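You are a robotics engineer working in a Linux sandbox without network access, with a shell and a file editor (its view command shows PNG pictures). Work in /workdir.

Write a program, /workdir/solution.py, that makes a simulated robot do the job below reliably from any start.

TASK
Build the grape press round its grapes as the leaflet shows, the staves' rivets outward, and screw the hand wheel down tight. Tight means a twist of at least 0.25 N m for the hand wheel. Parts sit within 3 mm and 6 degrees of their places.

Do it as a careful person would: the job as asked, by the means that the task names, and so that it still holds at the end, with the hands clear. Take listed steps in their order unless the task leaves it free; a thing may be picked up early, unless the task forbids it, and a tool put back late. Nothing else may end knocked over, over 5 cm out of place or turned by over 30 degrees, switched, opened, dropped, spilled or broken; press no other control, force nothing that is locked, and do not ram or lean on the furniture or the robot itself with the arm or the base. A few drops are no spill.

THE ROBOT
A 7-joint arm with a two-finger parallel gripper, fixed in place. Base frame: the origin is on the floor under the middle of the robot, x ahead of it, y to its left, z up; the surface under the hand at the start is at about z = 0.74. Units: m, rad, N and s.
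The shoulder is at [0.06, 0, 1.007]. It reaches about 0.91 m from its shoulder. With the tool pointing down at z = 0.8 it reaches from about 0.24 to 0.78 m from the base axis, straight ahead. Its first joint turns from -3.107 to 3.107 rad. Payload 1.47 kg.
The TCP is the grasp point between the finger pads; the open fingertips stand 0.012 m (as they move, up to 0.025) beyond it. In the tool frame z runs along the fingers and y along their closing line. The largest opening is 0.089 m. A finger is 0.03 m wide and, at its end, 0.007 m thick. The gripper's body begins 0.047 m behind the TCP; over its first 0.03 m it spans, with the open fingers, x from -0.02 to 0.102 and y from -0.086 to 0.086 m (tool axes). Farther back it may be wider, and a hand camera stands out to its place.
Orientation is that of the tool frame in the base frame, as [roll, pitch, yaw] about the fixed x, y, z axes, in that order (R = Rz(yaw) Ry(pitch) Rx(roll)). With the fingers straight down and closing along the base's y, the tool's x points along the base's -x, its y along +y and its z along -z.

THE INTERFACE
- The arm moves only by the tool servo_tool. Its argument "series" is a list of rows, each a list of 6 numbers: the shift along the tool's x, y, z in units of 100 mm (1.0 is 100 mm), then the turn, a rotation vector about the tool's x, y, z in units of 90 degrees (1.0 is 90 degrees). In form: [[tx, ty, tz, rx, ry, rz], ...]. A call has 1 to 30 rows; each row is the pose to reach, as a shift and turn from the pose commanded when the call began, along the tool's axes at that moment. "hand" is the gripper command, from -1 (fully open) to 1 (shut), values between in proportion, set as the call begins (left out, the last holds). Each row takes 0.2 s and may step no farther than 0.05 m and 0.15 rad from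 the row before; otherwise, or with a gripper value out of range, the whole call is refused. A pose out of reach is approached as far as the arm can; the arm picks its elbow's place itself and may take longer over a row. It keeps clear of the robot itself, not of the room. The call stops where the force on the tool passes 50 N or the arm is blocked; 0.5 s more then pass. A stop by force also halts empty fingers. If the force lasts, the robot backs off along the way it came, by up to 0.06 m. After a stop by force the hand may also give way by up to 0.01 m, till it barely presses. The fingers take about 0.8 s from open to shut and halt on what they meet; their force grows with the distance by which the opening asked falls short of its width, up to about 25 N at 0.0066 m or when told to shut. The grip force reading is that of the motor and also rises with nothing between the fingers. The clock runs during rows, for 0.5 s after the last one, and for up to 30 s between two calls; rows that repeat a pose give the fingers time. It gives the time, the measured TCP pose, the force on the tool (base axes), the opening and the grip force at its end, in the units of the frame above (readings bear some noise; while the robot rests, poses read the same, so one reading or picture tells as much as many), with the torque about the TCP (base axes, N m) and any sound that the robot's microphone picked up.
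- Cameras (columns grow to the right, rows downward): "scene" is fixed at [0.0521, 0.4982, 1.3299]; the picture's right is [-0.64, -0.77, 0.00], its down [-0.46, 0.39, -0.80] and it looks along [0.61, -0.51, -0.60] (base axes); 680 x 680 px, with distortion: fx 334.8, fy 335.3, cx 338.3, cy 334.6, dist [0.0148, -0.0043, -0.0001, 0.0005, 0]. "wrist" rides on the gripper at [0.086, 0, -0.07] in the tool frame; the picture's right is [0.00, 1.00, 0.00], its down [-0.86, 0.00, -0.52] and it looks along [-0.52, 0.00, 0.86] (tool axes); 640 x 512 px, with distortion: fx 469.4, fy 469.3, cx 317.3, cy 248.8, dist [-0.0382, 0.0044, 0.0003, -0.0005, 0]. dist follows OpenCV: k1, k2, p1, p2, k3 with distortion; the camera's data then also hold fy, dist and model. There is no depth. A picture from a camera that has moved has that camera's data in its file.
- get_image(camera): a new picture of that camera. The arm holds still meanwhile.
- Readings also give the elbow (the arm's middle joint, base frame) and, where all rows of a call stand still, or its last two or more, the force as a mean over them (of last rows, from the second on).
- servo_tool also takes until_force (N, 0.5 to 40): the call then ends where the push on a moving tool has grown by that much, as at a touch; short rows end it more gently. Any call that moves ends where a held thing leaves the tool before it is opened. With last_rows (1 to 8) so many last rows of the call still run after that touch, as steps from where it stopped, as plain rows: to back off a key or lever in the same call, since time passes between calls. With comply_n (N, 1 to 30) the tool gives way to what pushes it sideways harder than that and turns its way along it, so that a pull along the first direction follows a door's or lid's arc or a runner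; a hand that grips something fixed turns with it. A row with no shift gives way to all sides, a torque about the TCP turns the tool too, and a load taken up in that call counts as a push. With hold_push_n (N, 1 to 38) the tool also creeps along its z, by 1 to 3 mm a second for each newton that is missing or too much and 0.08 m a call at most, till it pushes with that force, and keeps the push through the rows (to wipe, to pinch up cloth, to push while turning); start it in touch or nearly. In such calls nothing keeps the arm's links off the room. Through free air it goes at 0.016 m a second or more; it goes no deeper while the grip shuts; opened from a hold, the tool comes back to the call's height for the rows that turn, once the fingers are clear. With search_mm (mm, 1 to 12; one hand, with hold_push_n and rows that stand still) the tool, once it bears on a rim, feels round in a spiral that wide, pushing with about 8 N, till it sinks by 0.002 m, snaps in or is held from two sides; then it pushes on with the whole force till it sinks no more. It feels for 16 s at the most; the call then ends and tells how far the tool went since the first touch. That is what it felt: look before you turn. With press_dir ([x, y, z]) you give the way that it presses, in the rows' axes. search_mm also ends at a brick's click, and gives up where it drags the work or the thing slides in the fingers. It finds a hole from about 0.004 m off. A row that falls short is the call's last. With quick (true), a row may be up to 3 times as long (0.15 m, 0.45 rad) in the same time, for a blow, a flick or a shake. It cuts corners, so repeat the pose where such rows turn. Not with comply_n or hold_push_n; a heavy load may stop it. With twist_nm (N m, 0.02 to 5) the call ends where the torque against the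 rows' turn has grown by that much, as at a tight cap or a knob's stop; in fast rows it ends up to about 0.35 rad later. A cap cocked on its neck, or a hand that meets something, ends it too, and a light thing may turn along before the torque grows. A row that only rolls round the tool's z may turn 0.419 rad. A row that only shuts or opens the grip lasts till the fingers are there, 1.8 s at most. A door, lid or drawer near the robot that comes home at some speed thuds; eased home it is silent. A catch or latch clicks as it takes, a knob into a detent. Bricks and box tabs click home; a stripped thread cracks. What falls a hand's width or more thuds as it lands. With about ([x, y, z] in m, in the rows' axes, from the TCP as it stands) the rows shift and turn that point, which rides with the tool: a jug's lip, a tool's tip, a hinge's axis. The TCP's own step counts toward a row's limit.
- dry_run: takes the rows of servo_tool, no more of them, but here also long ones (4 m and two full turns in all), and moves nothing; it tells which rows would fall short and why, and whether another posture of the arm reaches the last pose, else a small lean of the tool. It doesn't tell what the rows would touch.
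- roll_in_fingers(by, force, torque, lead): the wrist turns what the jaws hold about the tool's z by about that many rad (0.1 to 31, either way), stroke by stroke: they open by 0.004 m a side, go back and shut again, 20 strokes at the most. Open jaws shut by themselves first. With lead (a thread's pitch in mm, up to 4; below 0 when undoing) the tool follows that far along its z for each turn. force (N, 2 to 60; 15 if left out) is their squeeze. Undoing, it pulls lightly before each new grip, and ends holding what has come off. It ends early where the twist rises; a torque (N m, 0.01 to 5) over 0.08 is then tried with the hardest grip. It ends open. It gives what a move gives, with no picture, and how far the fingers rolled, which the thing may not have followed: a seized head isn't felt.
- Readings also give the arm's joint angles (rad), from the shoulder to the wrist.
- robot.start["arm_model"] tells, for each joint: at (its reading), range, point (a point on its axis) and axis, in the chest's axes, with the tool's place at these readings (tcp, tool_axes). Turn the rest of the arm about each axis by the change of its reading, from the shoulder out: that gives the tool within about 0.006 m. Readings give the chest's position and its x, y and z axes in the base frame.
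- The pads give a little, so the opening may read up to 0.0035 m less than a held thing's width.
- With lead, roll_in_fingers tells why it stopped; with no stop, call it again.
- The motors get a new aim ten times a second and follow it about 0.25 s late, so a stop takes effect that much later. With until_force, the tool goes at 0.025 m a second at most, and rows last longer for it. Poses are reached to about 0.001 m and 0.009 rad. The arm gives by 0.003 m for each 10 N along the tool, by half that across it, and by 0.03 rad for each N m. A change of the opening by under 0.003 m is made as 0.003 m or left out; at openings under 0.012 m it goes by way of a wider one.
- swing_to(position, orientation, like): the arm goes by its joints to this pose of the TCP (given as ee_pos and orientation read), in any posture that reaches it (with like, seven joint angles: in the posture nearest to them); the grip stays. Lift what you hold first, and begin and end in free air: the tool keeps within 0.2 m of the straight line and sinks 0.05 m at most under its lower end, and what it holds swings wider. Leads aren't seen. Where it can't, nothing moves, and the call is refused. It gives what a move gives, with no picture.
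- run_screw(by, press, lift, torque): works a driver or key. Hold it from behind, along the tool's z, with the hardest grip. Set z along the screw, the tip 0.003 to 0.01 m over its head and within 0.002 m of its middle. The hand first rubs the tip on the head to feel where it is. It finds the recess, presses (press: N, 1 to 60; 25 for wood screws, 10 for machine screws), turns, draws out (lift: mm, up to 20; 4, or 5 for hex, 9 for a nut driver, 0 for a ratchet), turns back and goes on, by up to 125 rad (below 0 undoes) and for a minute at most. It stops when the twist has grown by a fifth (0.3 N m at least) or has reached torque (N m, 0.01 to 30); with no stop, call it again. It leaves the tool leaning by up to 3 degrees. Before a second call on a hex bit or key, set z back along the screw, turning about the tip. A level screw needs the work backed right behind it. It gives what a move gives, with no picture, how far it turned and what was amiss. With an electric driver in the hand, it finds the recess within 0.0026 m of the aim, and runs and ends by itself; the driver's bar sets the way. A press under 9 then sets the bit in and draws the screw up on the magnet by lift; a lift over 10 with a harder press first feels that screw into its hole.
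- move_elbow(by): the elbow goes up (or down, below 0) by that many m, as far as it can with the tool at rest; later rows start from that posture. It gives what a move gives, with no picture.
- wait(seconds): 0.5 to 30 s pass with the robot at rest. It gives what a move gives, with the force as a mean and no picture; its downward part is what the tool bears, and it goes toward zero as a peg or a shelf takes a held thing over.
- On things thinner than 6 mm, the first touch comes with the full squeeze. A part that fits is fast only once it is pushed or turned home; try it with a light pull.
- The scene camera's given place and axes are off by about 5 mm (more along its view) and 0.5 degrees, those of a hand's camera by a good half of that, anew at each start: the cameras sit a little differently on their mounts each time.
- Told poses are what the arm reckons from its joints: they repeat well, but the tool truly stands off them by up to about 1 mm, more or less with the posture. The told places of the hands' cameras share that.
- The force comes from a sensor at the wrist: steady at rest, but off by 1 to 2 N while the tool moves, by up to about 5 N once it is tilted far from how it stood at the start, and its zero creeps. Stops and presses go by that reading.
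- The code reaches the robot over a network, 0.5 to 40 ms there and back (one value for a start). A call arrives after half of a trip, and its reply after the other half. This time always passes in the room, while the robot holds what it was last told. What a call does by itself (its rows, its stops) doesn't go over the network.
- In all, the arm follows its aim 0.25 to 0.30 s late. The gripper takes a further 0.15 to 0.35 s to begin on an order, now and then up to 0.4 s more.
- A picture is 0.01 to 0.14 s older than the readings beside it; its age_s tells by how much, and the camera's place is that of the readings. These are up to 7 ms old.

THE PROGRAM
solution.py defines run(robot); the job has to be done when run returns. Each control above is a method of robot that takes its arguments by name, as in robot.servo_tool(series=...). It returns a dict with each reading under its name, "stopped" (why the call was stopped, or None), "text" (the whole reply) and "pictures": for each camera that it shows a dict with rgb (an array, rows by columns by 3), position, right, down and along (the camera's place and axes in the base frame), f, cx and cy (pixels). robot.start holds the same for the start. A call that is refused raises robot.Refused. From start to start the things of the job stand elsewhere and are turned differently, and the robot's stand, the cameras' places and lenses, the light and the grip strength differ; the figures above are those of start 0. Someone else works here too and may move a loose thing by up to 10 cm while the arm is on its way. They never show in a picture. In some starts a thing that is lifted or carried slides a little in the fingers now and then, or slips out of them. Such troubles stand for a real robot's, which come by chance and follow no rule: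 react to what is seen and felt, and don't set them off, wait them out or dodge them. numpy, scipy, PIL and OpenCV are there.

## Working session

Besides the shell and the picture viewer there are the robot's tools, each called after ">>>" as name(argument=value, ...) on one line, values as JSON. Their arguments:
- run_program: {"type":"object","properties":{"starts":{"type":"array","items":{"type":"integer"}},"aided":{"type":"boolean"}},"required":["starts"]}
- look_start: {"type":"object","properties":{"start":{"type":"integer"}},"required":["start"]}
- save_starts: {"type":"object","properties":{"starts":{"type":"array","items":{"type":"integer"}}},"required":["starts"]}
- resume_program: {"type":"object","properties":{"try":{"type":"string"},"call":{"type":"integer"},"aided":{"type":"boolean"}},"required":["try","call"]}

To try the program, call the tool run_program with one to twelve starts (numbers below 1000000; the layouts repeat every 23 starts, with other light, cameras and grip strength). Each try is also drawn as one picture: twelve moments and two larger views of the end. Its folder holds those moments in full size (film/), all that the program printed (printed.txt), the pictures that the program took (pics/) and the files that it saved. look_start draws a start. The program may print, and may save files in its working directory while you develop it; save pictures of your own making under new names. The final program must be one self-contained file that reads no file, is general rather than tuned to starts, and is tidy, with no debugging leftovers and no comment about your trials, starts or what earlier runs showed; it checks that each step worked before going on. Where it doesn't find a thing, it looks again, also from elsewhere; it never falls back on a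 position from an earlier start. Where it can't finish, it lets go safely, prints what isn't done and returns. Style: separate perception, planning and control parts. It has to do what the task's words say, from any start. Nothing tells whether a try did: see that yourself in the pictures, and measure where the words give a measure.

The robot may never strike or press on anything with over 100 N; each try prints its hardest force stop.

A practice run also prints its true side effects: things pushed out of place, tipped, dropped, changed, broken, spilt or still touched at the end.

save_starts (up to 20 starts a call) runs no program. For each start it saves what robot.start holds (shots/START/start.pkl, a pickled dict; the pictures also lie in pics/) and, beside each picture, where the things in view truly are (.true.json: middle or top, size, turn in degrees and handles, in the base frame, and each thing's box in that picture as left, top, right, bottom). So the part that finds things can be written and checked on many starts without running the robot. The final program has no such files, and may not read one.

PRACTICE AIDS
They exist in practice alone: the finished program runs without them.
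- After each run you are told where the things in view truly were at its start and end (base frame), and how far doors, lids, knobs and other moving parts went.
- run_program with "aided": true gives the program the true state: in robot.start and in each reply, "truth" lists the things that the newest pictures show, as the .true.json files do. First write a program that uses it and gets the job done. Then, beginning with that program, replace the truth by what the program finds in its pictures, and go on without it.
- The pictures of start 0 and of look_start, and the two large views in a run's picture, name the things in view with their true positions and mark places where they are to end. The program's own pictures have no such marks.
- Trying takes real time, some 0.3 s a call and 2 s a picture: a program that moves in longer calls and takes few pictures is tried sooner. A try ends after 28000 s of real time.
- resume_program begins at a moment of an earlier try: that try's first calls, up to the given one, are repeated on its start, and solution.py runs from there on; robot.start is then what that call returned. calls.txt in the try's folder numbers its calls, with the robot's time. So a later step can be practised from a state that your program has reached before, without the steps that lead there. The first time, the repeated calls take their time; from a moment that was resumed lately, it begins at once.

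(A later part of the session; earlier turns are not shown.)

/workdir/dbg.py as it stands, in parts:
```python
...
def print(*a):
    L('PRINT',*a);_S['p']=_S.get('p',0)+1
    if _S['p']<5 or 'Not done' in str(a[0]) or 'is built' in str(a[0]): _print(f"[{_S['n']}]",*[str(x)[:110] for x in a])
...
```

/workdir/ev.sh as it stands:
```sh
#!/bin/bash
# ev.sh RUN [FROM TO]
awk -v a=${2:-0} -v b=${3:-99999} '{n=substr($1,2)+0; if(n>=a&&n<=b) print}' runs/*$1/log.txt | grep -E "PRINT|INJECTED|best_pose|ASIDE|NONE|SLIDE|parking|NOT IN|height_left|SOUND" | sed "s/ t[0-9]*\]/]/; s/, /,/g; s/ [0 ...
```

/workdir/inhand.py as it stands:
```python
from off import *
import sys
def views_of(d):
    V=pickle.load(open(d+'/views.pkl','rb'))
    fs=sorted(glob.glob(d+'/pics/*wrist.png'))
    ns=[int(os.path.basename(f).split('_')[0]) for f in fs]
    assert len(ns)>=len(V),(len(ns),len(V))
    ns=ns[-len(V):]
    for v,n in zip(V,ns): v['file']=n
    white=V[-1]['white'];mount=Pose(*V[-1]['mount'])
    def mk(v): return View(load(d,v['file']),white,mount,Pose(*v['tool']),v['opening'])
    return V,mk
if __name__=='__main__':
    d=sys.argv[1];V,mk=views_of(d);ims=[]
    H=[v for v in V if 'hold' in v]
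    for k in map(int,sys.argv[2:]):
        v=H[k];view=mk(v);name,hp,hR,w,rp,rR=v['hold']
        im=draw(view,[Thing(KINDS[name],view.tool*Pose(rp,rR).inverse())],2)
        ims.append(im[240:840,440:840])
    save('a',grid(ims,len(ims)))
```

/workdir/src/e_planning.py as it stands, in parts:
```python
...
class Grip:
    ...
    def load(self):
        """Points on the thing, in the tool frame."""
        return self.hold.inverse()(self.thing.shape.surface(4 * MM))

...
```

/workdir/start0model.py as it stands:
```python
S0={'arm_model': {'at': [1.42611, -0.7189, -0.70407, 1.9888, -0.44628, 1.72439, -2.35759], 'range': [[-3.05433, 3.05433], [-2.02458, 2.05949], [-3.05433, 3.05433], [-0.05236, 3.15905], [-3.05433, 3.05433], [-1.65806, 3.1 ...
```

```bash
cd /workdir && cat src/g_*.py
```

```text
# ======================================================================================
# Control: looking about
# ======================================================================================

class Scout:
    """Takes the camera round and keeps the room's list of things up to date."""

    FOUND = 0.5               # silhouette score from which a part counts as seen
    RACK_FOUND = 0.3
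    PRESENT = 0.55            # share of a part that has to show its colour
    ALL_ROUND = ((0, 0.5), (1.6, 0), (2.4, 0.2), (0, 0.12), (-1.6, 0), (-2.4, 0.2))   # roll, pitch

    def __init__(self, arm, planner):
        self.arm, self.planner, self.room = arm, planner, planner.room
        self.white, self.mount = None, Pose()

    def shot(self):
        return self.arm.picture(), self.arm.pose, self.arm.opening

    def develop(self, shots):
        return [View(picture, self.white, self.mount, tool, opening)
                for picture, tool, opening in shots]

    def look(self):
        return self.develop([self.shot()])[0]

    def go(self, goal, opening=None, grip=None):
        """Travels clear of all things, with the fingers at that opening or holding the grip."""
        if self.arm.elbow_astray and not grip:
            self.perch()
        self.travel(goal, opening, grip)

    def travel(self, goal, opening, grip=None):
        if grip:
            points, margin = grip.bulk(), Planner.CARRY_MARGIN
        else:
            points, margin = gripper_points(round(max(opening, self.arm.opening) / MM)), Planner.PATH_MARGIN
        corners = goal and self.planner.route(self.arm.pose, goal, points, margin)
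        if not corners:
            raise Setback("there is no clear path")
        first, last = corners
        if np.linalg.norm(first.p - self.arm.pose.p) > MM:
            self.arm.move(first)
        self.arm.sweep(last, opening)
        if last is not goal:
            self.arm.move(goal)

    @staticmethod
    def high_pose(angle, pitch=0.0):
        return Pose(SHOULDER + heading(angle) * 0.53 + UP * (TABLE + 0.43), tool_axes(angle, pitch))

    def perch(self):
        """Goes high over the table, and brings the elbow up there."""
        pose = self.high_pose(np.clip(azimuth(self.arm.pose.p), -0.8, 0.8), 0.4)
        self.travel(pose, self.arm.opening)
        self.arm.swing(pose, self.planner.kinematics.solve(pose))

    def shot_of(self, target, distance, roll=0.0, pitch=0.5):
        self.go(self.planner.viewpoint(target, distance, roll, pitch), FULL_OPENING)
        return self.shot()

    def views_round(self, spot, angles=ALL_ROUND, distance=0.35):
        """Views of a spot, from those of the sides that can be got to."""
        shots = []
        for angle in angles:
            with noting_setbacks("looking round"):
                shots.append(self.shot_of(spot, distance, *angle))
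        return self.develop(shots) or [self.look()]

    def sweep_table(self, spread=0.8):
        """Pictures of the whole table; the tool has to be high above it."""
        angles = np.linspace(-spread, spread, 9) * (-1 if self.arm.pose.p[1] > 0 else 1)
        poses = [self.high_pose(angle, 0.4 if k % 2 else 0.8) for k, angle in enumerate(angles)]
        self.arm.swing(poses[0], self.planner.kinematics.solve(poses[0]))
        shots = []
        for pose in poses:
            self.arm.sweep(pose, FULL_OPENING)
            shots.append(self.shot())
        return shots

    # ---- the first survey

    def survey(self):
        shots = self.sweep_table()
        self.white = table_colour([picture for picture, _, _ in shots])
        if not self.find_furniture(self.develop(shots)):
            shots += self.sweep_table(1.1)
            if not self.find_furniture(self.develop(shots)):
                raise Setback("the press and its two racks weren't found")
        shots += self.calibrate_on_press(shots)
        views = self.develop(shots)
        for rack in self.room.loose(RACK):
            self.orient_rack(rack, views)
        for step in STEPS[1:]:
            self.find_parts(step.kind, len(step.places), views)
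        self.room.mark_table()

    def find_furniture(self, views):
        room = self.room
        room.things = []
        for score, pose in Finder(views, []).anywhere(PRESS)[:1]:
            if score > self.FOUND:
                room.press = room.add(PRESS, pose)
        for score, pose in Finder(views, room.things).anywhere(PRINTS, np.linspace(-1, 1, 21))[:1]:
            if score > self.RACK_FOUND:
                room.add(LEAFLET, pose)
        for score, pose in Finder(views, room.things).anywhere(stocked_rack(RACK_SLOTS))[:2]:
            if score > self.RACK_FOUND:
                rack = room.add(RACK, pose)
                for slot in RACK_SLOTS:
                    room.add(STAVE, pose * slot, rack=rack, slot=slot)
        return room.press in room.things and len(room.loose(RACK)) == 2

    def calibrate_on_press(self, earlier):
        """Looks at the press from all round, for its pose and for the camera's true seat."""
        press, others = self.room.press, self.room.without(self.room.press)
        shots = [self.shot_of(press.pose(UP * 60 * MM), 0.35, *angle) for angle in self.ALL_ROUND]
        press.pose, self.mount, fit = calibrate(self.develop(earlier + shots), press, others)
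        if fit < 0.6:
            raise Setback("the press couldn't be measured")
        views = self.develop(shots)
        press.pose = max((press.pose * Pose(R=socket.R) for socket in SOCKETS),
                         key=lambda pose: spout_and_feet_seen(views, pose))
        return shots

    def orient_rack(self, rack, views):
        """Finds out which way the rivets face, looking from the rack's ends if need be."""
        others = self.room.without(rack, *self.room.staves_in(rack))
        outward = np.sign((rack.pose.p - self.room.press.pose.p) @ rack.pose.R[:, 0])
        ends = [rack.pose((side * outward * 70 * MM, 0, 0)) for side in (1, -1)]
        while True:
            ways = [refine(views, Thing(stocked_rack(RACK_SLOTS), rack.pose * Pose.flat(0, 0, 0, yaw)),
                           others)[0] for yaw in (0, np.pi)]
            rivets = [rivets_seen(views, [Thing(STAVE, way * slot) for slot in RACK_SLOTS], others)
                      for way in ways]
            if (max(rivets) > 0.02 and min(rivets) < 0.01) or not ends:
                return self.set_rack(rack, ways[int(np.argmax(rivets))])
            views = views + self.develop([self.shot_of(ends.pop(0) + UP * 60 * MM, 0.3)])

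    def set_rack(self, rack, pose):
        rack.pose = pose
        for stave in self.room.staves_in(rack):
            stave.pose = pose * stave.slot

    def find_parts(self, kind, count, views):
        """Adds up to so many parts of the kind that the views show."""
        for score, pose in Finder(views, self.room.things).anywhere(kind)[:count]:
            if score > self.FOUND:
                self.room.add(kind, refine(views, Thing(kind, pose), self.room.things)[0])

    # ---- looking again

    def relocate(self, thing, views, reach, swing):
        """Measures the thing anew if it is within reach of where it was; tells whether it is."""
        group, sought, least = [thing], thing, self.FOUND
        if thing.rack:
            staves = self.room.staves_in(thing.rack)
            group, least = staves + [thing.rack], self.RACK_FOUND
            sought = Thing(stocked_rack(tuple(stave.slot for stave in staves)), thing.rack.pose)
        others = self.room.without(*group)
        finder = Finder(views, others)
        swing = min(swing, np.pi / (2 if thing.rack else sought.kind.folds))
        score, pose = finder.near(sought.kind, sought.pose, reach, np.arange(-swing, swing + 0.01, 0.1))
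        if reach > 20 * MM:
            score, pose = finder.near(sought.kind, pose, 15 * MM, np.linspace(-0.15, 0.15, 7))
        if score < least:
            return False
        pose, _ = refine(views, Thing(sought.kind, pose), others, reaches=(10, 6, 4, 2, 2))
        if thing.rack:
            self.set_rack(thing.rack, pose)
        else:
            thing.pose = pose
        return True

    def confirm(self, thing):
        """Takes a picture from here, and tells whether the thing is about where it was."""
        views, others = [self.look()], self.room.without(thing)
        on_table = thing.rack or self.room.on_table(thing)
        if not (on_table and self.relocate(thing, views, 10 * MM, 0.1)):
            pose, fit = refine(views, thing, others, (2 * MM, 2 * MM, 0, 0, 0, 0.03))
            if fit > 0.3 and not thing.rack:
                thing.pose = pose
            elif on_table:
                return False
        return colour_seen(views, thing, others) > self.PRESENT

    def find_moved(self, thing):
        """Looks for a thing that has been pushed about on the table; tells whether it is found."""
        upright = thing.kind is not STAVE and thing.pose.tilt < 0.05 and self.room.on_table(thing)
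        if not (thing.rack or upright):
            return False
        views, was = self.views_round(thing.middle, self.ALL_ROUND[:2], 0.42), thing.middle
        found = self.relocate(thing, views, 0.13, np.pi)
        if np.linalg.norm(thing.middle - was) > 15 * MM:
            thing.failed_holds.clear()
        return found and colour_seen(views, thing, self.room.without(thing)) > self.PRESENT

    def pick_out(self, kind, views, centre, reach, cell):
        """Adds a part that lies anyhow within reach of the centre and returns it, or None."""
        known = self.room.without()
        for spot in Carving(views, known, kind, centre, reach, cell).bright_spots():
            central = np.linalg.norm(spot - centre) < 90 * MM and len(views) <= len(self.ALL_ROUND)
            close = views if central else self.views_round(spot)
            pose = Carving(close, known, kind, spot, 2 * kind.shape.radius + 15 * MM, 3 * MM).best_pose()
            if pose and colour_seen(close, Thing(kind, pose), known) > self.PRESENT:
                thing = self.room.add(kind, pose)
                self.room.note_place(thing)
                return thing
        return None

    def find_fallen(self, thing):
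        """Looks all round for a thing that may lie anyhow; forgets it unless it is found."""
        self.room.things.remove(thing)
        over_press = np.linalg.norm((thing.middle - self.room.press.middle)[:2]) < 0.1
        spot = np.array([*thing.middle[:2], TABLE + (0.1 if over_press else 0.04)])
        found = self.pick_out(thing.kind, self.views_round(spot), spot, 0.33, 6 * MM)
        if found and np.linalg.norm(found.middle - thing.middle) < 15 * MM:
            found.failed_holds = thing.failed_holds
        return found

    def find_again(self, thing):
        """The thing as it lies now, or None."""
        return thing if self.find_moved(thing) else self.find_fallen(thing)

    def search_table(self, kind):
        """Looks over the whole table for one more part of the kind."""
        for spread in (0.9, 1.15, 0.7):
            self.perch()
            views, count = self.develop(self.sweep_table(spread)), len(self.room.things)
            if kind is not STAVE:
                self.find_parts(kind, 1, views)
            if len(self.room.things) > count or self.pick_out(kind, views, (0.55, 0, TABLE), 0.7, 8 * MM):
                return
        raise Impasse(f"no {kind.name} was found")

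    # ---- checking the work

    def measure_seat(self, thing, views, least):
        """Measures a part in the press and notes whether it is in its place; tells whether it could."""
        others = self.room.without(thing)
        pose, fit = (thing.pose, 1.0) if thing.kind is STAVE else seat_pose(views, thing, others)
        if fit < least or colour_seen(views, Thing(thing.kind, pose), others) < self.PRESENT:
            return False
        thing.pose = pose
        self.room.note_place(thing)
        return True

    def check_seat(self, thing, view):
        """Makes sure that a part sits in its place; else it is found, and counts as loose."""
        if self.measure_seat(thing, [view], 0.3) and thing.place:
            return
        views = [view] + self.views_round(thing.middle, self.ALL_ROUND[1:5:3], 0.27)
        if not self.measure_seat(thing, views, 0.3):
            self.find_fallen(thing)

    def inspect_press(self):
        """Sees after a mishap whether the parts that lie free in the press are still in place."""
        room = self.room
        parts = [thing for thing in room.of_kind(PLATE, BLOCK, BRIDGE) if thing.place]
        views = parts and self.views_round(room.press.middle, self.ALL_ROUND[:2] + self.ALL_ROUND[4:5], 0.3)
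        for thing in parts:
            if not (self.measure_seat(thing, views, 0.5) or colour_seen(views, thing, room.without(thing)) > 0.3):
                thing.place = None
            if not thing.place:
                return room.loosen_above(thing)
```

```bash
cd /workdir && cat src/h_*.py; cat dbg.py x_drop.py x_c.py
```

```text
# ======================================================================================
# Control: the job
# ======================================================================================

class Builder:
    TOUCH = 5.0               # N
    TIGHT = 0.35              # N m
    PATIENCE = 14             # moves without headway
    PROBES = ((0, 0), (0, 0), (0, 2), (0, -2), (2, 0), (-2, 0))       # mm along the part's x and y

    def __init__(self, robot):
        self.arm, self.room = Arm(robot), Room()
        self.planner = Planner(Kinematics(robot.start), self.room)
        self.scout = Scout(self.arm, self.planner)
        self.grip = None      # on the part that is being handled

    def build(self):
        """Works through the leaflet until it is done, or nothing more comes of trying."""
        self.scout.survey()
        fruitless = best = 0
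        while self.room.open_steps() and fruitless < self.PATIENCE:
            step = self.room.open_steps()[0]
            with noting_setbacks(step.kind.name):
                self.advance(step)
            if self.grip:
                self.recover()
            placed = sum(thing.place is not None for thing in self.room.things)
            fruitless, best = 0 if placed > best else fruitless + 1, max(best, placed)

    def advance(self, step):
        """Moves one part to its place, or to a spot from where it can go there."""
        if not self.room.loose(step.kind):
            return self.scout.search_table(step.kind)
        move = self.approach(step)
        if move.grip.width == 0:
            self.rake(move)
        elif move.place is None:
            self.take(move)
            self.set_aside(move)
        else:
            self.take(move)
            self.build_in(move, step)
        if move.place and step.kind is not WHEEL:
            self.check_seats(move.grip.thing)

    def build_in(self, move, step):
        if move.slides:
            self.arm.touch(move.tool.raised(move.grip.tool.p[2] - move.tool.p[2]), 3 * self.TOUCH)
        else:
            self.set_in(move, step)
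        if step.kind is WHEEL:
            self.screw_down(move)
        else:
            self.let_go(move)

    def check_seats(self, thing):
        """Sees that the part sits in its place, and that it hasn't pushed its fellow out of its own."""
        view = self.scout.look()
        fellows = [other for other in self.room.of_kind(thing.kind) if other.place and other.kind is not STAVE]
        for part in [thing] + fellows:
            self.scout.check_seat(part, view)

    def recover(self):
        """Frees the hand after a setback, and sees where things are now."""
        grip, lifted = self.grip, self.room.held
        with noting_setbacks(grip.thing.kind.name):
            move = self.arm.holding and self.planner.parking_move(grip)
            if move:
                self.set_aside(move)
        with noting_setbacks(grip.thing.kind.name):
            if self.grip:
                self.let_go_here()
                self.scout.find_again(grip.thing)
            if lifted and np.linalg.norm((lifted.middle - self.room.press.middle)[:2]) < 0.2:
                self.scout.inspect_press()

    def let_go_here(self):
        """Lowers what the fingers may hold until it rests, opens them and rises."""
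        arm, grip, lifted = self.arm, self.grip, self.room.held
        self.grip = self.room.held = None
        if arm.holding:
            arm.holding = False
            arm.touch(Pose((*arm.pose.p[:2], TABLE), arm.pose.R), self.TOUCH)
        if lifted:
            lifted.pose = arm.pose * grip.hold.inverse()
        arm.set_fingers(min(max(arm.opening + 6 * MM, grip.release), FULL_OPENING))
        arm.follow(straight(arm.pose, arm.pose.raised(60 * MM), 20 * MM))

    def withdraw(self):
        if self.grip:
            self.let_go_here()
        self.scout.perch()

    # ---- taking a part

    def approach(self, step):
        """Hovers over a part until fresh pictures bear out the plan; returns the move."""
        thing, sightings = None, 0
        for _ in range(6):
            move = self.planner.plan(step, thing) or (sightings and move.followed())
            if not move:
                self.scout.find_again(thing or self.room.loose(step.kind)[0])
                raise Setback("no grip was found")
            grip, sightings = move.grip, sightings if move.grip.thing is thing else 0
            hover = self.planner.hover(grip.tool, gripper_points(round(grip.opening / MM)), 70 * MM)
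            if sightings and hover and near(hover, self.arm.pose, 12 * MM, 0.3):
                return move
            self.scout.go(hover, grip.opening)
            if sightings > 1:
                return move
            if self.scout.confirm(grip.thing):
                thing, sightings = grip.thing, sightings + 1
            else:
                thing, sightings = self.scout.find_again(grip.thing), 0
                if thing is None or thing.place:
                    break
        raise Setback("it isn't where it was seen")

    def take(self, move):
        grip = self.grip = move.grip
        grip.thing.failed_holds.append(grip.hold)         # it counts as failed until it has worked
        self.pinch(grip)
        if not move.slides:
            self.lift(grip)
        grip.thing.failed_holds.clear()

    def descend(self, grip):
        self.arm.move(Pose((*grip.tool.p[:2], self.arm.aim.p[2]), grip.tool.R), grip.opening)
        self.arm.touch(grip.tool, self.TOUCH)
        if self.arm.pose.p[2] > grip.tool.p[2] + 2 * MM:
            raise Setback("the fingers met something on their way down")

    def pinch(self, grip):
        arm = self.arm
        self.descend(grip)
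        arm.set_fingers(0.0)
        if abs(arm.opening - grip.width) > 3.5 * MM:
            raise Setback(f"the fingers closed to {arm.opening / MM:.0f} mm")
        grip.hold = grip.hold * grip.tool.inverse() * arm.pose

    def lift(self, grip):
        """Raises the part a little, and puts it back if it doesn't come along as it should."""
        arm, thing = self.arm, grip.thing
        start, width, rack = arm.aim, arm.opening, thing.rack
        arm.holding, self.room.held, thing.rack = True, thing, None
        if np.any(grip.escape):
            arm.move(arm.pose.raised(2 * MM))
            arm.move(arm.pose.shifted(grip.escape))
        caught = arm.touch(arm.pose.raised(22 * MM), 3 * self.TOUCH)
        if caught or abs(arm.opening - width) > 1.2 * MM:
            arm.touch(start, self.TOUCH)
            arm.holding, self.room.held, thing.rack = False, None, rack
            raise Setback("it is caught" if caught else "it slid in the fingers")

    def rake(self, move):
        self.grip = move.grip
        self.descend(move.grip)
        self.arm.touch(move.tool, 3 * self.TOUCH)
        self.rise(move)

    # ---- setting it down

    def carry(self, move, least):
        """Takes the part to over its goal, and sees how it sits in the fingers."""
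        grip = move.grip
        self.scout.go(self.planner.hover(move.tool, grip.bulk(), least, Planner.CARRY_MARGIN), grip=grip)
        grip.hold = hold_seen(self.scout.look(), grip, self.room.without())

    def line_up(self, move, least, probe=(0, 0)):
        """Brings the part, as it sits in the fingers, square over its goal."""
        tool = move.tool.shifted(move.goal.R @ (*probe, 0) * MM)
        hover = self.planner.hover(tool, move.grip.bulk(), least)
        if not (hover and near(hover, self.arm.pose, 0.1, 0.6)):
            raise Setback("it sits askew in the fingers")
        self.arm.move(hover)
        return tool

    def lower(self, move, tool, detour=lambda pose: pose):
        """Lowers the part till it touches; returns how far over its goal that is."""
        touched = self.arm.touch(tool.raised(0 if move.drop else -10 * MM), self.TOUCH, detour)
        if not (touched or move.drop):
            raise Setback("it found nothing to rest on")
        return self.arm.pose.p[2] - tool.p[2]

    def let_go(self, move):
        self.arm.set_fingers(max(move.grip.release, self.arm.opening))
        self.rise(move)

    def rise(self, move):
        move.grip.thing.pose = move.goal
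        self.grip = self.room.held = None
        self.arm.move(self.planner.lifted(self.arm.pose, self.arm.pose.p[2] + 90 * MM) or self.arm.pose)

    def set_aside(self, move):
        self.carry(move, 30 * MM)
        if not self.planner.can_set(move, 3 * MM, MM):
            raise Setback("it sits askew in the fingers")
        self.lower(move, self.line_up(move, 20 * MM))
        self.let_go(move)

    def set_in(self, move, step):
        """Lowers the part into its place; where it bears on a rim, tries again a little aside."""
        def lead_in(pose):
            over_entry = (pose.p[2] - move.tool.p[2] - step.entry) / MM
            return pose.shifted(move.goal.R @ X * step.lead_in
                                * np.interp(over_entry, (-25, -8, 8, 25), (0, 1, 1, 0)))

        arm, grip, taken = self.arm, move.grip, move.grip.hold
        for probe in self.PROBES:
            least = max(step.entry - move.drop, 0) + 12 * MM
            self.carry(move, least)
            margins = np.array((2.4, 2.0, 1.5, 1.0) if step.tipped else (1.0,)) * MM
            if not (lean_of(move.goal * grip.hold) < step.lean + 0.15
                    and abs(grip.hold.p[2] - taken.p[2]) < step.slide
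                    and any(self.planner.can_set(move, step.drop + 4 * MM, margin) for margin in margins)):
                raise Setback("it sits askew in the fingers")
            left = self.lower(move, self.line_up(move, least, probe), lead_in)
            if step.tipped:
                arm.settle(move.tool)
            if left < 2.5 * MM or (step.kind is WHEEL and left < step.entry + 1 * MM):
                return
            if step.kind is STAVE and left < step.entry - move.drop - 1 * MM and self.let_sink(move):
                return
            arm.move(arm.pose.raised(10 * MM))
        raise Setback("it doesn't go in")

    def let_sink(self, move):
        """Opens round a stave that is in its socket's mouth and follows it down; takes it again
        if it doesn't sink."""
        self.arm.set_fingers(move.grip.release)
        if not self.arm.touch(move.tool, self.TOUCH):
            return True
        self.arm.set_fingers(0.0)
        self.arm.holding = True
        return False

    # ---- the hand wheel

    def screw_down(self, move):
        """Spins the wheel down its thread; if it binds early, backs it off and tries again."""
        arm, grip = self.arm, move.grip
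        for attempt in range(3):
            if attempt:
                arm.touch(Pose(move.tool.p + UP * left, arm.aim.R), self.TOUCH)
                arm.call("roll_in_fingers", by=-2 * np.pi, lead=-2, force=20)
            for _ in range(5):
                arm.holding = False
                if arm.call("roll_in_fingers", by=4 * np.pi, lead=2, torque=self.TIGHT + 0.05, force=20):
                    break
            tight, left = self.takes_twist(grip), self.height_left(move)
            if tight and abs(left) < 3 * MM:
                break
        self.rise(move)
        self.scout.check_seat(grip.thing, self.scout.look())
        for wheel in self.room.of_kind(WHEEL):
            wheel.place = wheel.place if tight and abs(left) < 3 * MM else None
            if not wheel.place and np.linalg.norm(wheel.pose.p - move.goal.p) < 20 * MM:
                raise Impasse("the hand wheel is on its thread, but didn't come down tight")

    def height_left(self, move):
        """Feels with the shut fingers how far over its place the wheel stands."""
        arm = self.arm
        top = Pose(move.goal(UP * (2 * WHEEL.shape.half_size[2] + fingertip(0.0))), arm.aim.R)
        arm.move(top.raised(25 * MM))
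        arm.set_fingers(0.0)
        arm.touch(top.raised(-5 * MM), self.TOUCH)
        left = arm.pose.p[2] - top.p[2]
        arm.move(top.raised(25 * MM))
        arm.set_fingers(move.grip.width + 18 * MM)
        return left

    def takes_twist(self, grip):
        """Whether the wheel, gripped hard and turned little by little, bears the twist."""
        arm, free, twist = self.arm, self.arm.twist, 0.0
        arm.set_fingers(0.0)
        for _ in range(25 if abs(arm.opening - grip.width) < 3.5 * MM else 0):
            arm.follow([arm.aim * Pose.flat(0, 0, 0, 0.005)] * 2)
            twist = arm.twist - free
            if twist > self.TIGHT:
                break
        arm.set_fingers(grip.width + 14 * MM)
        return twist > self.TIGHT


def run(robot):
    builder = Builder(robot)
    try:
        builder.build()
    except (Setback, Impasse) as trouble:
        print(trouble)
    with noting_setbacks("withdrawing"):
        builder.withdraw()
    missing = [step.kind.name for step in builder.room.open_steps()]
    print(f"Not done: {', '.join(missing)}." if missing else "The press is built and tight.")


# ---------------------------------------------------------------- DEBUG TAIL
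import pickle as _pk, json as _js, time as _tm
_log=open('log.txt','w',buffering=1); _S={'n':0,'t':0,'views':[],'room':None,'truth':None}
_print=print
def L(*a): _print(f"[{_S['n']} t{_S['t']:.0f}]",*a,file=_log)
def print(*a):
    L('PRINT',*a);_S['p']=_S.get('p',0)+1
    if _S['p']<5 or 'Not done' in str(a[0]) or 'is built' in str(a[0]): _print(f"[{_S['n']}]",*[str(x)[:110] for x in a])
def F(p): return f'({p.p[0]*1e3:.1f},{p.p[1]*1e3:.1f},{(p.p[2]-TABLE)*1e3:.1f},{np.degrees(p.yaw):.1f},t{np.degrees(p.tilt):.1f})'
def D(a,b,c=np.zeros(3)): return f'd{((a(c)-b(c))*1e3).round(1).tolist()}r{np.degrees(turn_vector(a.R@b.R.T)).round(1).tolist()}'
_call=Arm.call
def _c(self,control,**k):
    _S['n']+=1
    try: return _call(self,control,**k)
    finally:
        r=self.reading;_S['t']=r['time']
        L(' ',control,len(k.get('series',[])),{a:(round(b,2) if isinstance(b,float) else b) for a,b in k.items() if a not in('series','position','like','orientation')},F(self.pose),'w%.1f'%(r['grip_width']*1e3),'F',r['force'],r['ft_torque'],'J3 %.1f'%r['joint angles'][2],r['stopped'] or '',*[f'SOUND {v}' for a,v in r.items() if 'sound' in a and v])
Arm.call=_c
def _pic(self):
    _S['n']+=1;r=self.robot.get_image(camera='wrist');_S['truth']=r.get('truth')
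    room=_S['room'];_S['views'].append(dict(n=_S['n'],tool=(self.pose.p,self.pose.R),opening=self.opening,truth=r.get('truth'),white=_S['scout'].white,mount=(_S['scout'].mount.p,_S['scout'].mount.R),things=[(t.kind.name,t.pose.p,t.pose.R,t.place is not None) for t in room.things]))
    _pk.dump(_S['views'],open('views.pkl','wb'));L('  picture');return r['pictures']['wrist']
Arm.picture=_pic
def _wrap(o,name,after):
    f=getattr(o,name) if not isinstance(o,dict) else o[name]
    def g(*a,**k):
        t=_tm.process_time();r=f(*a,**k);s=after(r,*a,**k)
        if s: L(name,s,f'{_tm.process_time()-t:.1f}s')
        return r
    o.__setitem__(name,g) if isinstance(o,dict) else setattr(o,name,g)
def _init(r,self,arm,pl): _S['room']=pl.room;_S['scout']=self
_wrap(Scout,'__init__',_init)
_wrap(Finder,'near',lambda r,s,k,g,reach,sw: len(s.views)<3 and f'{k.name} {r[0]:.2f} {D(r[1],g)}')
_wrap(Finder,'anywhere',lambda r,s,k,*a: f'{k.name} '+' '.join(f'{x:.2f}{F(p)}' for x,p in r[:3]))
def _hs(r,v,g,o):
    k,h,w=g.thing.kind,g.hold,g.width
    _S['views'][-1]['hold']=(k.name,h.p,h.R,w,r.p,r.R);_pk.dump(_S['views'],open('views.pkl','wb'))
    return f'{k.name} origin {D(r.inverse(),h.inverse())} at pads {D(r.inverse(),h.inverse(),h(UP*0.014))}'
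_wrap(globals(),'hold_seen',_hs)
_wrap(globals(),'calibrate',lambda r,*a: f'{F(r[0])} {(r[1].p*1e3).round(1)} {(turn_vector(r[1].R)*1e3).round(1)} {r[2]:.2f}')
_wrap(globals(),'rivets_seen',lambda r,*a: f'{r:.2f}')
_wrap(Planner,'next_move',lambda r,s,t,*a: f'{t.kind.name} '+('NONE' if r is None else f'from {F(t.pose)} lean {lean_of(r.grip.tool):.2f} roll {roll_of(r.grip.tool):.1f} open {r.grip.opening*1e3:.0f} esc {np.round(r.grip.escape,3)} to {F(r.goal)} drop {r.drop*1e3:.0f} {"ASIDE" if r.place is None else ""}{"SLIDE" if r.slides else ""}'))
_wrap(Builder,'height_left',lambda r,*a: f'left {r*1e3:.1f}')
_wrap(Builder,'lower',lambda r,*a: f'left {r*1e3:.1f}')
_wrap(globals(),'colour_seen',lambda r,v,t,o: r<0.85 and f'{t.kind.name} {r:.2f}')
def _tr(pose,kind):
    T=[t for v in _S['views'][-6:] for t in v['truth'] or [] if 'centre' in t]
    if not T: return ''
    m=pose(kind.shape.middle);t=min(T,key=lambda t:np.linalg.norm(m-t['centre']))
    return f" | truth {t['name'][:12]} d{((m-t['centre'])*1e3).round(1).tolist()} yaw {t.get('yaw')} tilt {t.get('tilt')}"
_wrap(Carving,'best_pose',lambda r,s: f'{s.kind.name} '+(f'{F(r)} up {r.R[2].round(2).tolist()}{_tr(r,s.kind)}' if r else 'NONE'))
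_wrap(globals(),'seat_pose',lambda r,v,t,o: f'{t.kind.name} n{len(v)} fit {r[1]:.2f} {D(r[0],t.pose,t.shape.middle)}{_tr(r[0],t.kind)}')
_wrap(Room,'note_place',lambda r,s,t: not r and f'{t.kind.name} NOT IN PLACE')
_wrap(Planner,'parking_move',lambda r,s,g: f'{g.thing.kind.name} '+(F(r.goal) if r else 'NONE'))
_refine=refine
def refine(v,t,*a,**k):
    r=_refine(v,t,*a,**k)
    if __import__('sys')._getframe(1).f_code.co_name not in ('fitted','best_pose'): L('refine',f'{t.kind.name} {F(r[0])} fit {r[1]:.2f} {D(r[0],t.pose,t.shape.middle)}')
    return r
_lg=Builder.let_go
def _letgo(self,m):
    if m.tipped: L('release',D(self.arm.pose*m.grip.hold.inverse(),m.goal,m.grip.thing.shape.middle),'held',m.grip.hold.p[0].round(3),'drop',m.drop)
    return _lg(self,m)
Builder.let_go=_letgo

# ---- test harness: lets go of parts on purpose, at random moments of a carry
def _inject(chances,limit=1):
    rng=np.random.default_rng(int(abs(_S['seed'])*1e6)%2**31);count={}
    travel=Arm.travel
    def tr(self,poses,opening=None):
        held=_S['room'].held
        if held: _S.setdefault('far',any(np.linalg.norm((t.middle-SHOULDER)[:2])>0.85 for t in _S['room'].of_kind(WHEEL)))
        if self.holding and held and not _S['far'] and len(poses)>3 and count.get(held.kind.name,0)<limit*(3 if held.kind is STAVE else 1) and rng.random()<chances.get(held.kind.name,0)*len(poses)/25:
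            count[held.kind.name]=count.get(held.kind.name,0)+1
            k=rng.integers(1,len(poses));self.follow(poses[:k]);self.holding=False
            self.follow((poses[k:]+poses[-1:]*3)[:3],self.opening+0.012)
            L('INJECTED DROP',held.kind.name,F(self.pose));raise Setback('injected drop')
        return travel(self,poses,opening)
    Arm.travel=tr
_run=run
def run(robot):
    _S['seed']=sum(robot.start['joint angles'])+float(robot.start['pictures']['wrist']['f'])
    _inject(CHANCES);_run(robot)

CHANCES={'stave':0.12,'hoop':0.25,'half plate':0.2,'dark block':0.25,'cross block':0.3,'washer':0.3,'hand wheel':0.3}
```

```bash
cd /workdir && cat t12.py t11.py t9.py; python3 -c "
import pickle,glob
for s in (0,1,5,13,82):
    d=pickle.load(open(f'shots/{s}/start.pkl','rb'))
    print(s,d['chest position'],d['chest axes'],d['ee_pos'])
"
```

```text
from t11 import *
V,mk=views_of('runs/023_start82');v=[x for x in V if x['n']>510][0];room=room_at(v);pl=Planner(kin,room)
v=[x for x in V if x['n']>531 and any(n=='stave' and not p for n,_,_,p in x['things'])]
V2=[x for x in V if sum(n=='stave' for n,_,_,p in x['things'])==12 and x['n']>500]
print(len(V2))
if not room.loose(STAVE):
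    a=np.radians(124);z=heading(a)*-1;R=np.column_stack([UP,np.cross(z,UP),z]);room.add(STAVE,Pose((.606,.161,TABLE+.007),R))
th=room.loose(STAVE)[0];print(th.middle)
for k in range(4):
    t=time.time();mv=pl.next_move(th,STEPS[0]);print(desc(mv),f'{time.time()-t:.0f}s',flush=True)
    if mv is None or mv.place is not None: break
    th.pose=mv.goal
th=room.loose(STAVE)[0]
print([(t.kind.name,F(t.pose)) for t in room.things if t.kind in (PRESS,LEAFLET,RACK)])
square = th.pose.R[:, np.argmin(np.abs(th.pose.R[2]))]
for k in range(4):
  for L in (70,35):
    shift=turn(UP*k*np.pi/2)@square*L*MM;spot=th.middle+shift
    w=lambda spot:(room.clearance(spot + np.outer([0, 0.05, 0.1], UP), 0.12, [th]), abs(np.linalg.norm((spot - SHOULDER)[:2]) - 0.5))
    t=time.time()
    print(shift.round(3),np.round(w(spot),3),np.round(w(th.middle),3),room.table.distance(spot).round(3),[round(room.clearance(th.pose.shifted(shift*s)(th.shape.core),0.01,[th]),4) for s in (.3,.65,1)],desc(pl.raking_move(th,th.middle,shift,2*MM)),round(time.time()-t))
from t9 import *
def F(p): return fmt(p)
def desc(mv):
    if mv is None: return 'NONE'
    g=mv.grip;return f"{'rake' if g.width==0 else 'slide' if mv.slides else 'aside' if mv.place is None else 'direct'} {F(g.thing.pose)}->{F(mv.goal)} lean {lean_of(g.tool):.2f} tool {F(g.tool)} drop {mv.drop*1e3:.0f}"
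if __name__=='__main__':
  for run,n,kinds in (('022_start78',305,(BLOCK,WHEEL)),('022_start75',338,(BLOCK,)),('022_start70',335,(BLOCK,)),('022_start72',326,(BLOCK,))):
    V,mk=views_of('runs/'+run);v=[x for x in V if x['n']==n][0];room=room_at(v);pl=Planner(kin,room)
    for kind in kinds:
        step=next(s for s in STEPS if s.kind is kind)
        for th in room.loose(kind):
          for k in range(3):
            t=time.time();mv=pl.next_move(th,step);print(run,kind.name,desc(mv),f'{time.time()-t:.0f}s',flush=True)
            if mv is None or mv.place is not None: break
            th.pose=mv.goal
from inhand import *
from start0model import S0
kin=Kinematics(S0)
def room_at(v):
    room=Room()
    for n,p,R,pl in v['things']:
        t=room.add(KINDS[n],Pose(p,R));t.place=Pose() if pl else None
    room.press=room.things[0];room.mark_table()
    for t in room.things:
        if t.place: room.note_place(t)
    return room
if __name__=='__main__':
  for run,n in (('021_start73',309),('021_start69',410),('021_start71',385)):
    V,mk=views_of('runs/'+run);v=[x for x in V if x['n']==n][0];room=room_at(v);pl=Planner(kin,room)
    name,hp,hR,w,rp,rR=v['hold'];tool=Pose(*v['tool'])
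    th=min(room.loose(BLOCK),key=lambda t:0)
    for hold in (Pose(hp,hR),Pose(rp,rR)):
        g=Grip(th,w,hold,tool);room.held=th
        goal=min((room.press.pose*p*Pose.flat(0,0,0,f) for p in STEPS[3].places for f in (0,np.pi)),key=lambda q:np.linalg.norm((q*hold).p-tool.p)+np.linalg.norm(turn_vector((q*hold).R@tool.R.T)))
        for drop in (9,10,11,12,14,18):
            m=Move(g,goal,None,True,drop*MM);out=[]
            for t in room.without():
                d=min(t.shape.distance(t.pose.inverse()(m.tool.raised(h*MM)(gripper_points(round(g.release/MM))))).min() for h in (0,10,25,45))
                if d<0.005: out.append(f'{t.kind.name} {d*1e3:.1f}')
            print(run,drop,out,pl.reaches(m.tool))
0 [-0.0, -0.0001, 1.0069] [[1.0, 0.0004, 0.0], [-0.0004, 1.0, 0.0], [0.0, 0.0, 1.0]] [0.3798, 0.0957, 1.1285]
1 [0.0001, -0.0002, 1.0068] [[1.0, 0.0, 0.0], [0.0, 1.0, 0.0], [0.0, 0.0, 1.0]] [0.3671, 0.3877, 1.0887]
5 [-0.0002, -0.0, 1.0069] [[1.0, 0.0004, 0.0], [-0.0004, 1.0, 0.0], [0.0, 0.0, 1.0]] [0.4347, -0.1322, 1.1168]
13 [-0.0003, 0.0, 1.0071] [[1.0, 0.0004, 0.0], [-0.0004, 1.0, 0.0], [0.0, 0.0, 1.0]] [0.394, 0.3602, 1.0979]
82 [-0.0001, -0.0, 1.007] [[1.0, 0.0004, 0.0], [-0.0004, 1.0, 0.0], [0.0, 0.0, 1.0]] [0.3252, 0.1979, 1.175]
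```

```bash
cd /workdir && ./ev.sh 023_start82 | cut -c1-230 | head -40; ./ev.sh 023_start82 | cut -c1-230 | tail -30
```

```text
[83] INJECTED DROP stave (521.0,-7.2,285.4,-30.4,t0.1)
[83] PRINT stave: injected drop
[123] best_pose stave (430.9,-145.2,7.0,155.1,t90.0) | T d[3.7,1.5,0.0] yaw 48.0 tilt 90
[123] note_place stave NOT IN PLACE
[123] stave from (430.9,-145.2,7.0,155.1,t90.0) lean 0.12 roll 1.6 open 44 to (659.2,158.6,7.0,150.0,t90.0) ASIDE
[127] stave from (430.1,-138.9,7.0,155.0,t90.0) lean 0.00 roll 1.6 open 44 to (754.5,103.6,7.0,-30.0,t90.0) ASIDE
[133] stave from (429.4,-145.6,7.0,155.1,t90.0) lean 0.12 roll 1.6 open 44 to (659.2,158.6,7.0,150.0,t90.0) ASIDE
[148] stave from (659.2,158.6,7.0,150.0,t90.0) lean 0.38 roll 0.7 open 44 to (492.2,208.8,0.0,150.0) ASIDE
[151] stave from (660.7,158.4,7.0,148.2,t90.0) lean 0.38 roll 0.8 open 44 to (492.2,208.8,0.0,150.0) ASIDE
[156] PRINT stave: the part left the fingers
[176] best_pose stave (606.3,161.5,7.0,-111.3,t90.0) | T d[3.9,0.2,0.0] yaw 124.0 tilt 90
[176] best_pose stave (606.3,161.5,7.0,-59.0,t90.0) | T d[3.9,0.2,0.0] yaw 124.0 tilt 90
[194] best_pose stave NONE
[268] INJECTED DROP stave (680.9,-97.5,285.0,-3.2,t0.1)
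[268] PRINT stave: injected drop
[288] best_pose stave (692.4,-100.2,41.7,-96.1,t90.0) | T d[3.8,-0.4,0.7] yaw -96.0 tilt 90
[288] note_place stave NOT IN PLACE
[288] stave from (692.4,-100.2,41.7,-96.1,t90.0) lean 0.66 roll 0.1 open 32 to (547.2,-150.7,0.0,-150.0) ASIDE
[291] stave from (692.4,-100.7,41.7,-96.2,t90.0) lean 0.66 roll 0.1 open 32 to (547.2,-150.7,0.0,-150.0) ASIDE
[314] INJECTED DROP stave (587.3,-7.7,285.4,30.0,t0.3)
[314] PRINT stave: injected drop
[336] best_pose stave (626.6,-26.7,61.2,117.9,t71.5) | T d[4.2,-0.6,1.7] yaw 124.0 tilt 107
[336] note_place stave NOT IN PLACE
[336] stave from (626.6,-26.7,61.2,117.9,t71.5) lean 0.20 roll 1.4 open 44 to (659.2,158.6,7.0,-30.0,t90.0) ASIDE
[339] stave from (625.0,-29.0,61.2,117.6,t71.5) lean 0.20 roll 1.4 open 44 to (659.2,158.6,7.0,-30.0,t90.0) ASIDE
[351] stave from (659.2,158.6,7.0,-30.0,t90.0) lean 0.38 roll 0.7 open 44 to (492.2,208.8,0.0,-30.0) ASIDE
[354] stave from (659.8,159.9,7.0,-31.8,t90.0) lean 0.38 roll 0.8 open 44 to (492.2,208.8,0.0,-30.0) ASIDE
[510] best_pose stave (605.6,161.8,7.0,-42.1,t90.0) | T d[3.7,0.9,0.0] yaw 124.0 tilt 90
[510] note_place stave NOT IN PLACE
[510] stave NONE
[531] best_pose stave (606.4,160.7,7.0,-94.8,t90.0) | T d[4.2,-0.4,0.0] yaw 124.0 tilt 90
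[531] note_place stave NOT IN PLACE
[531] PRINT stave: no grip was found
[531] stave NONE
[549] best_pose stave (606.0,161.4,7.0,-74.1,t90.0) | T d[3.9,0.3,0.0] yaw 124.0 tilt 90
[549] best_pose stave (606.0,161.4,7.0,-29.9,t90.0) | T d[3.9,0.3,0.0] yaw 124.0 tilt 90
[567] best_pose stave NONE
[567] PRINT stave: no grip was found
[607] best_pose stave (606.0,161.1,7.0,-96.5,t90.0) | T d[4.0,0.1,0.0] yaw 124.0 tilt 90
[607] note_place stave NOT IN PLACE
[701] note_place stave NOT IN PLACE
[701] PRINT stave: no grip was found
[701] stave NONE
[719] best_pose stave (605.9,161.5,7.0,-18.7,t90.0) | T d[4.0,0.6,0.0] yaw 124.0 tilt 90
[719] note_place stave NOT IN PLACE
[719] PRINT stave: no grip was found
[719] stave NONE
[737] best_pose stave (606.2,160.9,7.0,-70.5,t90.0) | T d[4.0,-0.3,0.0] yaw 124.0 tilt 90
[737] note_place stave NOT IN PLACE
[737] PRINT stave: no grip was found
[737] stave NONE
[758] best_pose stave (606.1,161.5,7.0,-18.3,t90.0) | T d[4.3,0.6,0.0] yaw 124.0 tilt 90
[758] best_pose stave (606.1,161.4,7.0,-7.0,t90.0) | T d[4.3,0.6,0.0] yaw 124.0 tilt 90
[776] best_pose stave NONE
[776] PRINT stave: no grip was found
[816] best_pose stave (605.9,161.2,7.0,-66.4,t90.0) | T d[4.1,0.3,0.0] yaw 124.0 tilt 90
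[816] note_place stave NOT IN PLACE
[816] stave NONE
[834] best_pose stave (606.0,161.4,7.0,17.9,t90.0) | T d[4.0,0.4,0.0] yaw 124.0 tilt 90
[834] best_pose stave (606.0,161.4,7.0,-73.8,t90.0) | T d[4.0,0.4,0.0] yaw 124.0 tilt 90
[852] best_pose stave NONE
[852] PRINT stave: no grip was found
[892] best_pose stave (605.9,161.2,7.0,-22.2,t90.0) | T d[4.2,0.4,0.0] yaw 124.0 tilt 90
[892] note_place stave NOT IN PLACE
[892] stave NONE
[910] best_pose stave (606.1,161.4,7.0,-80.5,t90.0) | T d[4.2,0.4,0.0] yaw 124.0 tilt 90
[910] best_pose stave (606.1,161.4,7.0,-14.9,t90.0) | T d[4.2,0.4,0.0] yaw 124.0 tilt 90
[928] best_pose stave NONE
[928] PRINT stave: no grip was found
[931] PRINT Not done: stave,hoop,half plate,dark block,cross block,washer,hand wheel.
```

```bash
cd /workdir && ls shots/82 shots/82/pics shots/13/pics; python3 - <<'E'
import json,glob
for s in (13,82):
    for f in sorted(glob.glob(f'shots/{s}/pics/*scene.true.json')):
        d=json.load(open(f))
        d=d if isinstance(d,list) else d.get('things',d)
        print(s,[(t['name'][:10],t.get('centre')) for t in d][::3])
E
grep -E "calibrate|anywhere" runs/023_start82/log.txt | head; for r in runs/023_*; do echo $r; grep -E "calibrate" $r/log.txt; done
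```

```text
shots/13/pics:
000_scene.json
000_scene.png
000_scene.true.json
000_wrist.json
000_wrist.png
000_wrist.true.json

shots/82:
pics
start.pkl

shots/82/pics:
000_scene.json
000_scene.png
000_scene.true.json
000_wrist.json
000_wrist.png
000_wrist.true.json
13 [('oak stave', [0.603, 0.339, 0.807]), ('oak stave', [0.659, 0.321, 0.807]), ('oak stave', [0.621, -0.094, 0.807]), ('oak stave', [0.679, -0.098, 0.807]), ('press hoop', [0.419, 0.312, 0.748]), ('half plate', [0.464, -0.201, 0.758])]
82 [('oak stave', [0.603, 0.339, 0.807]), ('oak stave', [0.659, 0.321, 0.807]), ('oak stave', [0.621, -0.094, 0.807]), ('oak stave', [0.679, -0.098, 0.807]), ('press hoop', [0.419, 0.312, 0.748]), ('half plate', [0.464, -0.201, 0.758])]
[19 t20] anywhere press 0.74(554.3,52.7,0.0,0.0,t0.0) 0.10(397.3,157.2,-0.0,113.6,t0.0) 0.06(565.9,241.1,-0.0,62.9,t0.0) 5.6s
[19 t20] anywhere leaflet's pictures 0.56(778.5,-9.1,-0.0,-14.3,t0.0) 0.30(253.5,539.2,0.0,0.0,t0.0) 0.29(312.4,800.5,0.0,-34.4,t0.0) 12.8s
[19 t20] anywhere rack 0.53(653.0,-141.5,-0.0,87.1,t0.0) 0.51(619.0,282.4,-0.0,-107.9,t0.0) 0.24(709.7,-144.4,-0.0,87.1,t0.0) 14.5s
[37 t76] calibrate (553.7,51.0,0.0,0.1,t0.0) [ 0.8 -2.3 11.1] [-7.6 -1.3 -1.6] 0.90 0.5s
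[41 t87] anywhere hoop 0.79(421.7,312.6,0.0,9.3,t0.0) 0.23(276.5,351.5,0.0,140.7,t0.0) 0.18(564.7,273.2,0.0,137.9,t0.0) 2.4s
[41 t87] anywhere half plate 0.92(439.3,-22.3,0.0,150.0,t0.0) 0.85(465.3,-231.1,0.0,84.3,t0.0) 0.59(527.3,-432.4,0.0,-84.3,t0.0) 4.8s
[41 t87] anywhere dark block 0.85(674.6,-335.4,-0.0,42.1,t0.0) 0.82(547.4,-309.5,-0.0,-8.6,t0.0) 0.35(310.3,292.3,-0.0,12.1,t0.0) 1.0s
[41 t87] anywhere cross block 0.88(535.9,-456.8,-0.0,12.1,t0.0) 0.54(679.1,-332.4,0.0,45.0,t0.0) 0.54(551.9,-311.0,0.0,-5.7,t0.0) 0.4s
[41 t87] anywhere washer 0.70(511.5,465.6,0.0,2.9,t0.0) 0.1s
[41 t87] anywhere hand wheel 0.83(591.2,442.7,0.0,30.0,t0.0) 0.1s
runs/023_start101
[37 t77] calibrate (599.9,-0.2,0.0,-120.0,t0.0) [ 0.3 -0.8 -3.9] [-0.1  5.4  3.4] 0.95 0.6s
runs/023_start124
[37 t77] calibrate (600.7,0.2,0.0,120.1,t0.0) [3.  0.8 3.6] [-0.4  2.7 -0.1] 0.95 0.5s
runs/023_start80
[37 t77] calibrate (600.4,100.1,0.0,120.1,t0.0) [ 1.7  0.8 -4.1] [-0.9 -1.4 -0.4] 0.95 0.6s
runs/023_start81
[37 t77] calibrate (550.6,0.1,0.0,0.1,t0.0) [-3.3 -1.8  1.7] [ 3.2 -0.4  0.6] 0.91 0.5s
runs/023_start82
[37 t76] calibrate (553.7,51.0,0.0,0.1,t0.0) [ 0.8 -2.3 11.1] [-7.6 -1.3 -1.6] 0.90 0.5s
runs/023_start83
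[37 t77] calibrate (550.1,50.7,0.0,0.0,t0.0) [ 3.  -1.2 -0.6] [ 1.3 -1.3  1.9] 0.95 0.6s
runs/023_start84
[37 t76] calibrate (499.2,0.5,0.0,120.1,t0.0) [ 0.  -0.7  1. ] [-1.7  1.3  1. ] 0.93 0.5s
runs/023_start85
[37 t77] calibrate (598.7,-49.5,0.0,-119.9,t0.0) [1.  2.4 2.2] [ 6.3 -0.3  1.2] 0.94 0.5s
```

```bash
cd /workdir && cat t13.py; cat acc.py; ls runs/023_start82
```

```text
from inhand import *
for run in sys.argv[1:]:
    d='runs/'+run;V,mk=views_of(d)
    vs=[View(load(d,v['file']),V[-1]['white'],Pose(),Pose(*v['tool']),v['opening']) for v in V[:15]]
    th=[Thing(KINDS[n],Pose(p,R)) for n,p,R,_ in V[14]['things']];press,others=th[0],th[1:]
    out=f'{run} from {fmt(press.pose)}'
    def model(x): return press.pose * Pose.flat(x[0], x[1], 0, x[2]), Pose.twist(x[3:])
    spreads = np.array([10 * MM, 10 * MM, 0.1] + [3 * MM] * 3 + [0.01] * 3)
    def go(views,reaches):
        x,fit=fit_edges(views,PRESS,others,model,spreads,reaches);return f'\n   {fmt(model(x)[0])} {(x[3:]*1e3).round(1)} {fit:.3f}'
    out+=go(vs,(14,10,7,5,3,2,2))+go(vs,(14,14,10,10,7,7,5,5,3,3,2,2,2,2))
    press.pose=Pose.flat(*(np.round(press.pose.p[:2]/.05)*.05),TABLE,press.pose.yaw)
    out+=go(vs,(14,10,7,5,3,2,2))+go(vs[9:],(14,10,7,5,3,2,2))+go(vs[:9],(14,10,7,5,3,2,2))
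    print(out)
    if run==sys.argv[1]:
        m=Pose(*V[-1]['mount']);p=[Thing(PRESS,Pose(*V[20]['things'][0][1:3]))]
        save('a',grid([draw(mk(V[k]),p,2)[150:900,250:1050] for k in (9,10)],2))
import pickle,glob,sys,numpy as np
for d in sorted(sum((glob.glob(f'runs/{r}*') for r in sys.argv[1:]),[])):
    V=pickle.load(open(d+'/views.pkl','rb'))
    T=[v['truth'] for v in V if v['truth'] and len(v['truth'])>=16]
    if not T: continue
    T=T[-1];est=V[-1]['things'][0][1]
    S=np.array([t['centre'] for t in T if 'stave' in t['name']]);c=S.mean(0)
    r=np.linalg.norm((S-c)[:,:2],axis=1)*1e3
    out=f"{d[5:]} est-c {((est-c)[:2]*1e3).round(1)} stave r {r.min():.1f}..{r.max():.1f} z {np.ptp(S[:,2])*1e3:.0f} tilt {max(t['tilt'] for t in T if 'stave' in t['name'])}"
    for t in T:
        if 'stave' in t['name']: continue
        p=(np.array(t['centre'])-c)[:2]*1e3
        if 'plate' in t['name']: p[1]-=np.sign(p[1])*30.4
        if 'block' in t['name']: p[0]-=np.sign(p[0])*25
        out+=f" | {t['name'][-5:]} {p.round(1)} {t['yaw']:.0f}"
    print(out)
calls.txt
film
film.png
log.txt
pics
printed.txt
solution.py
views.pkl
```

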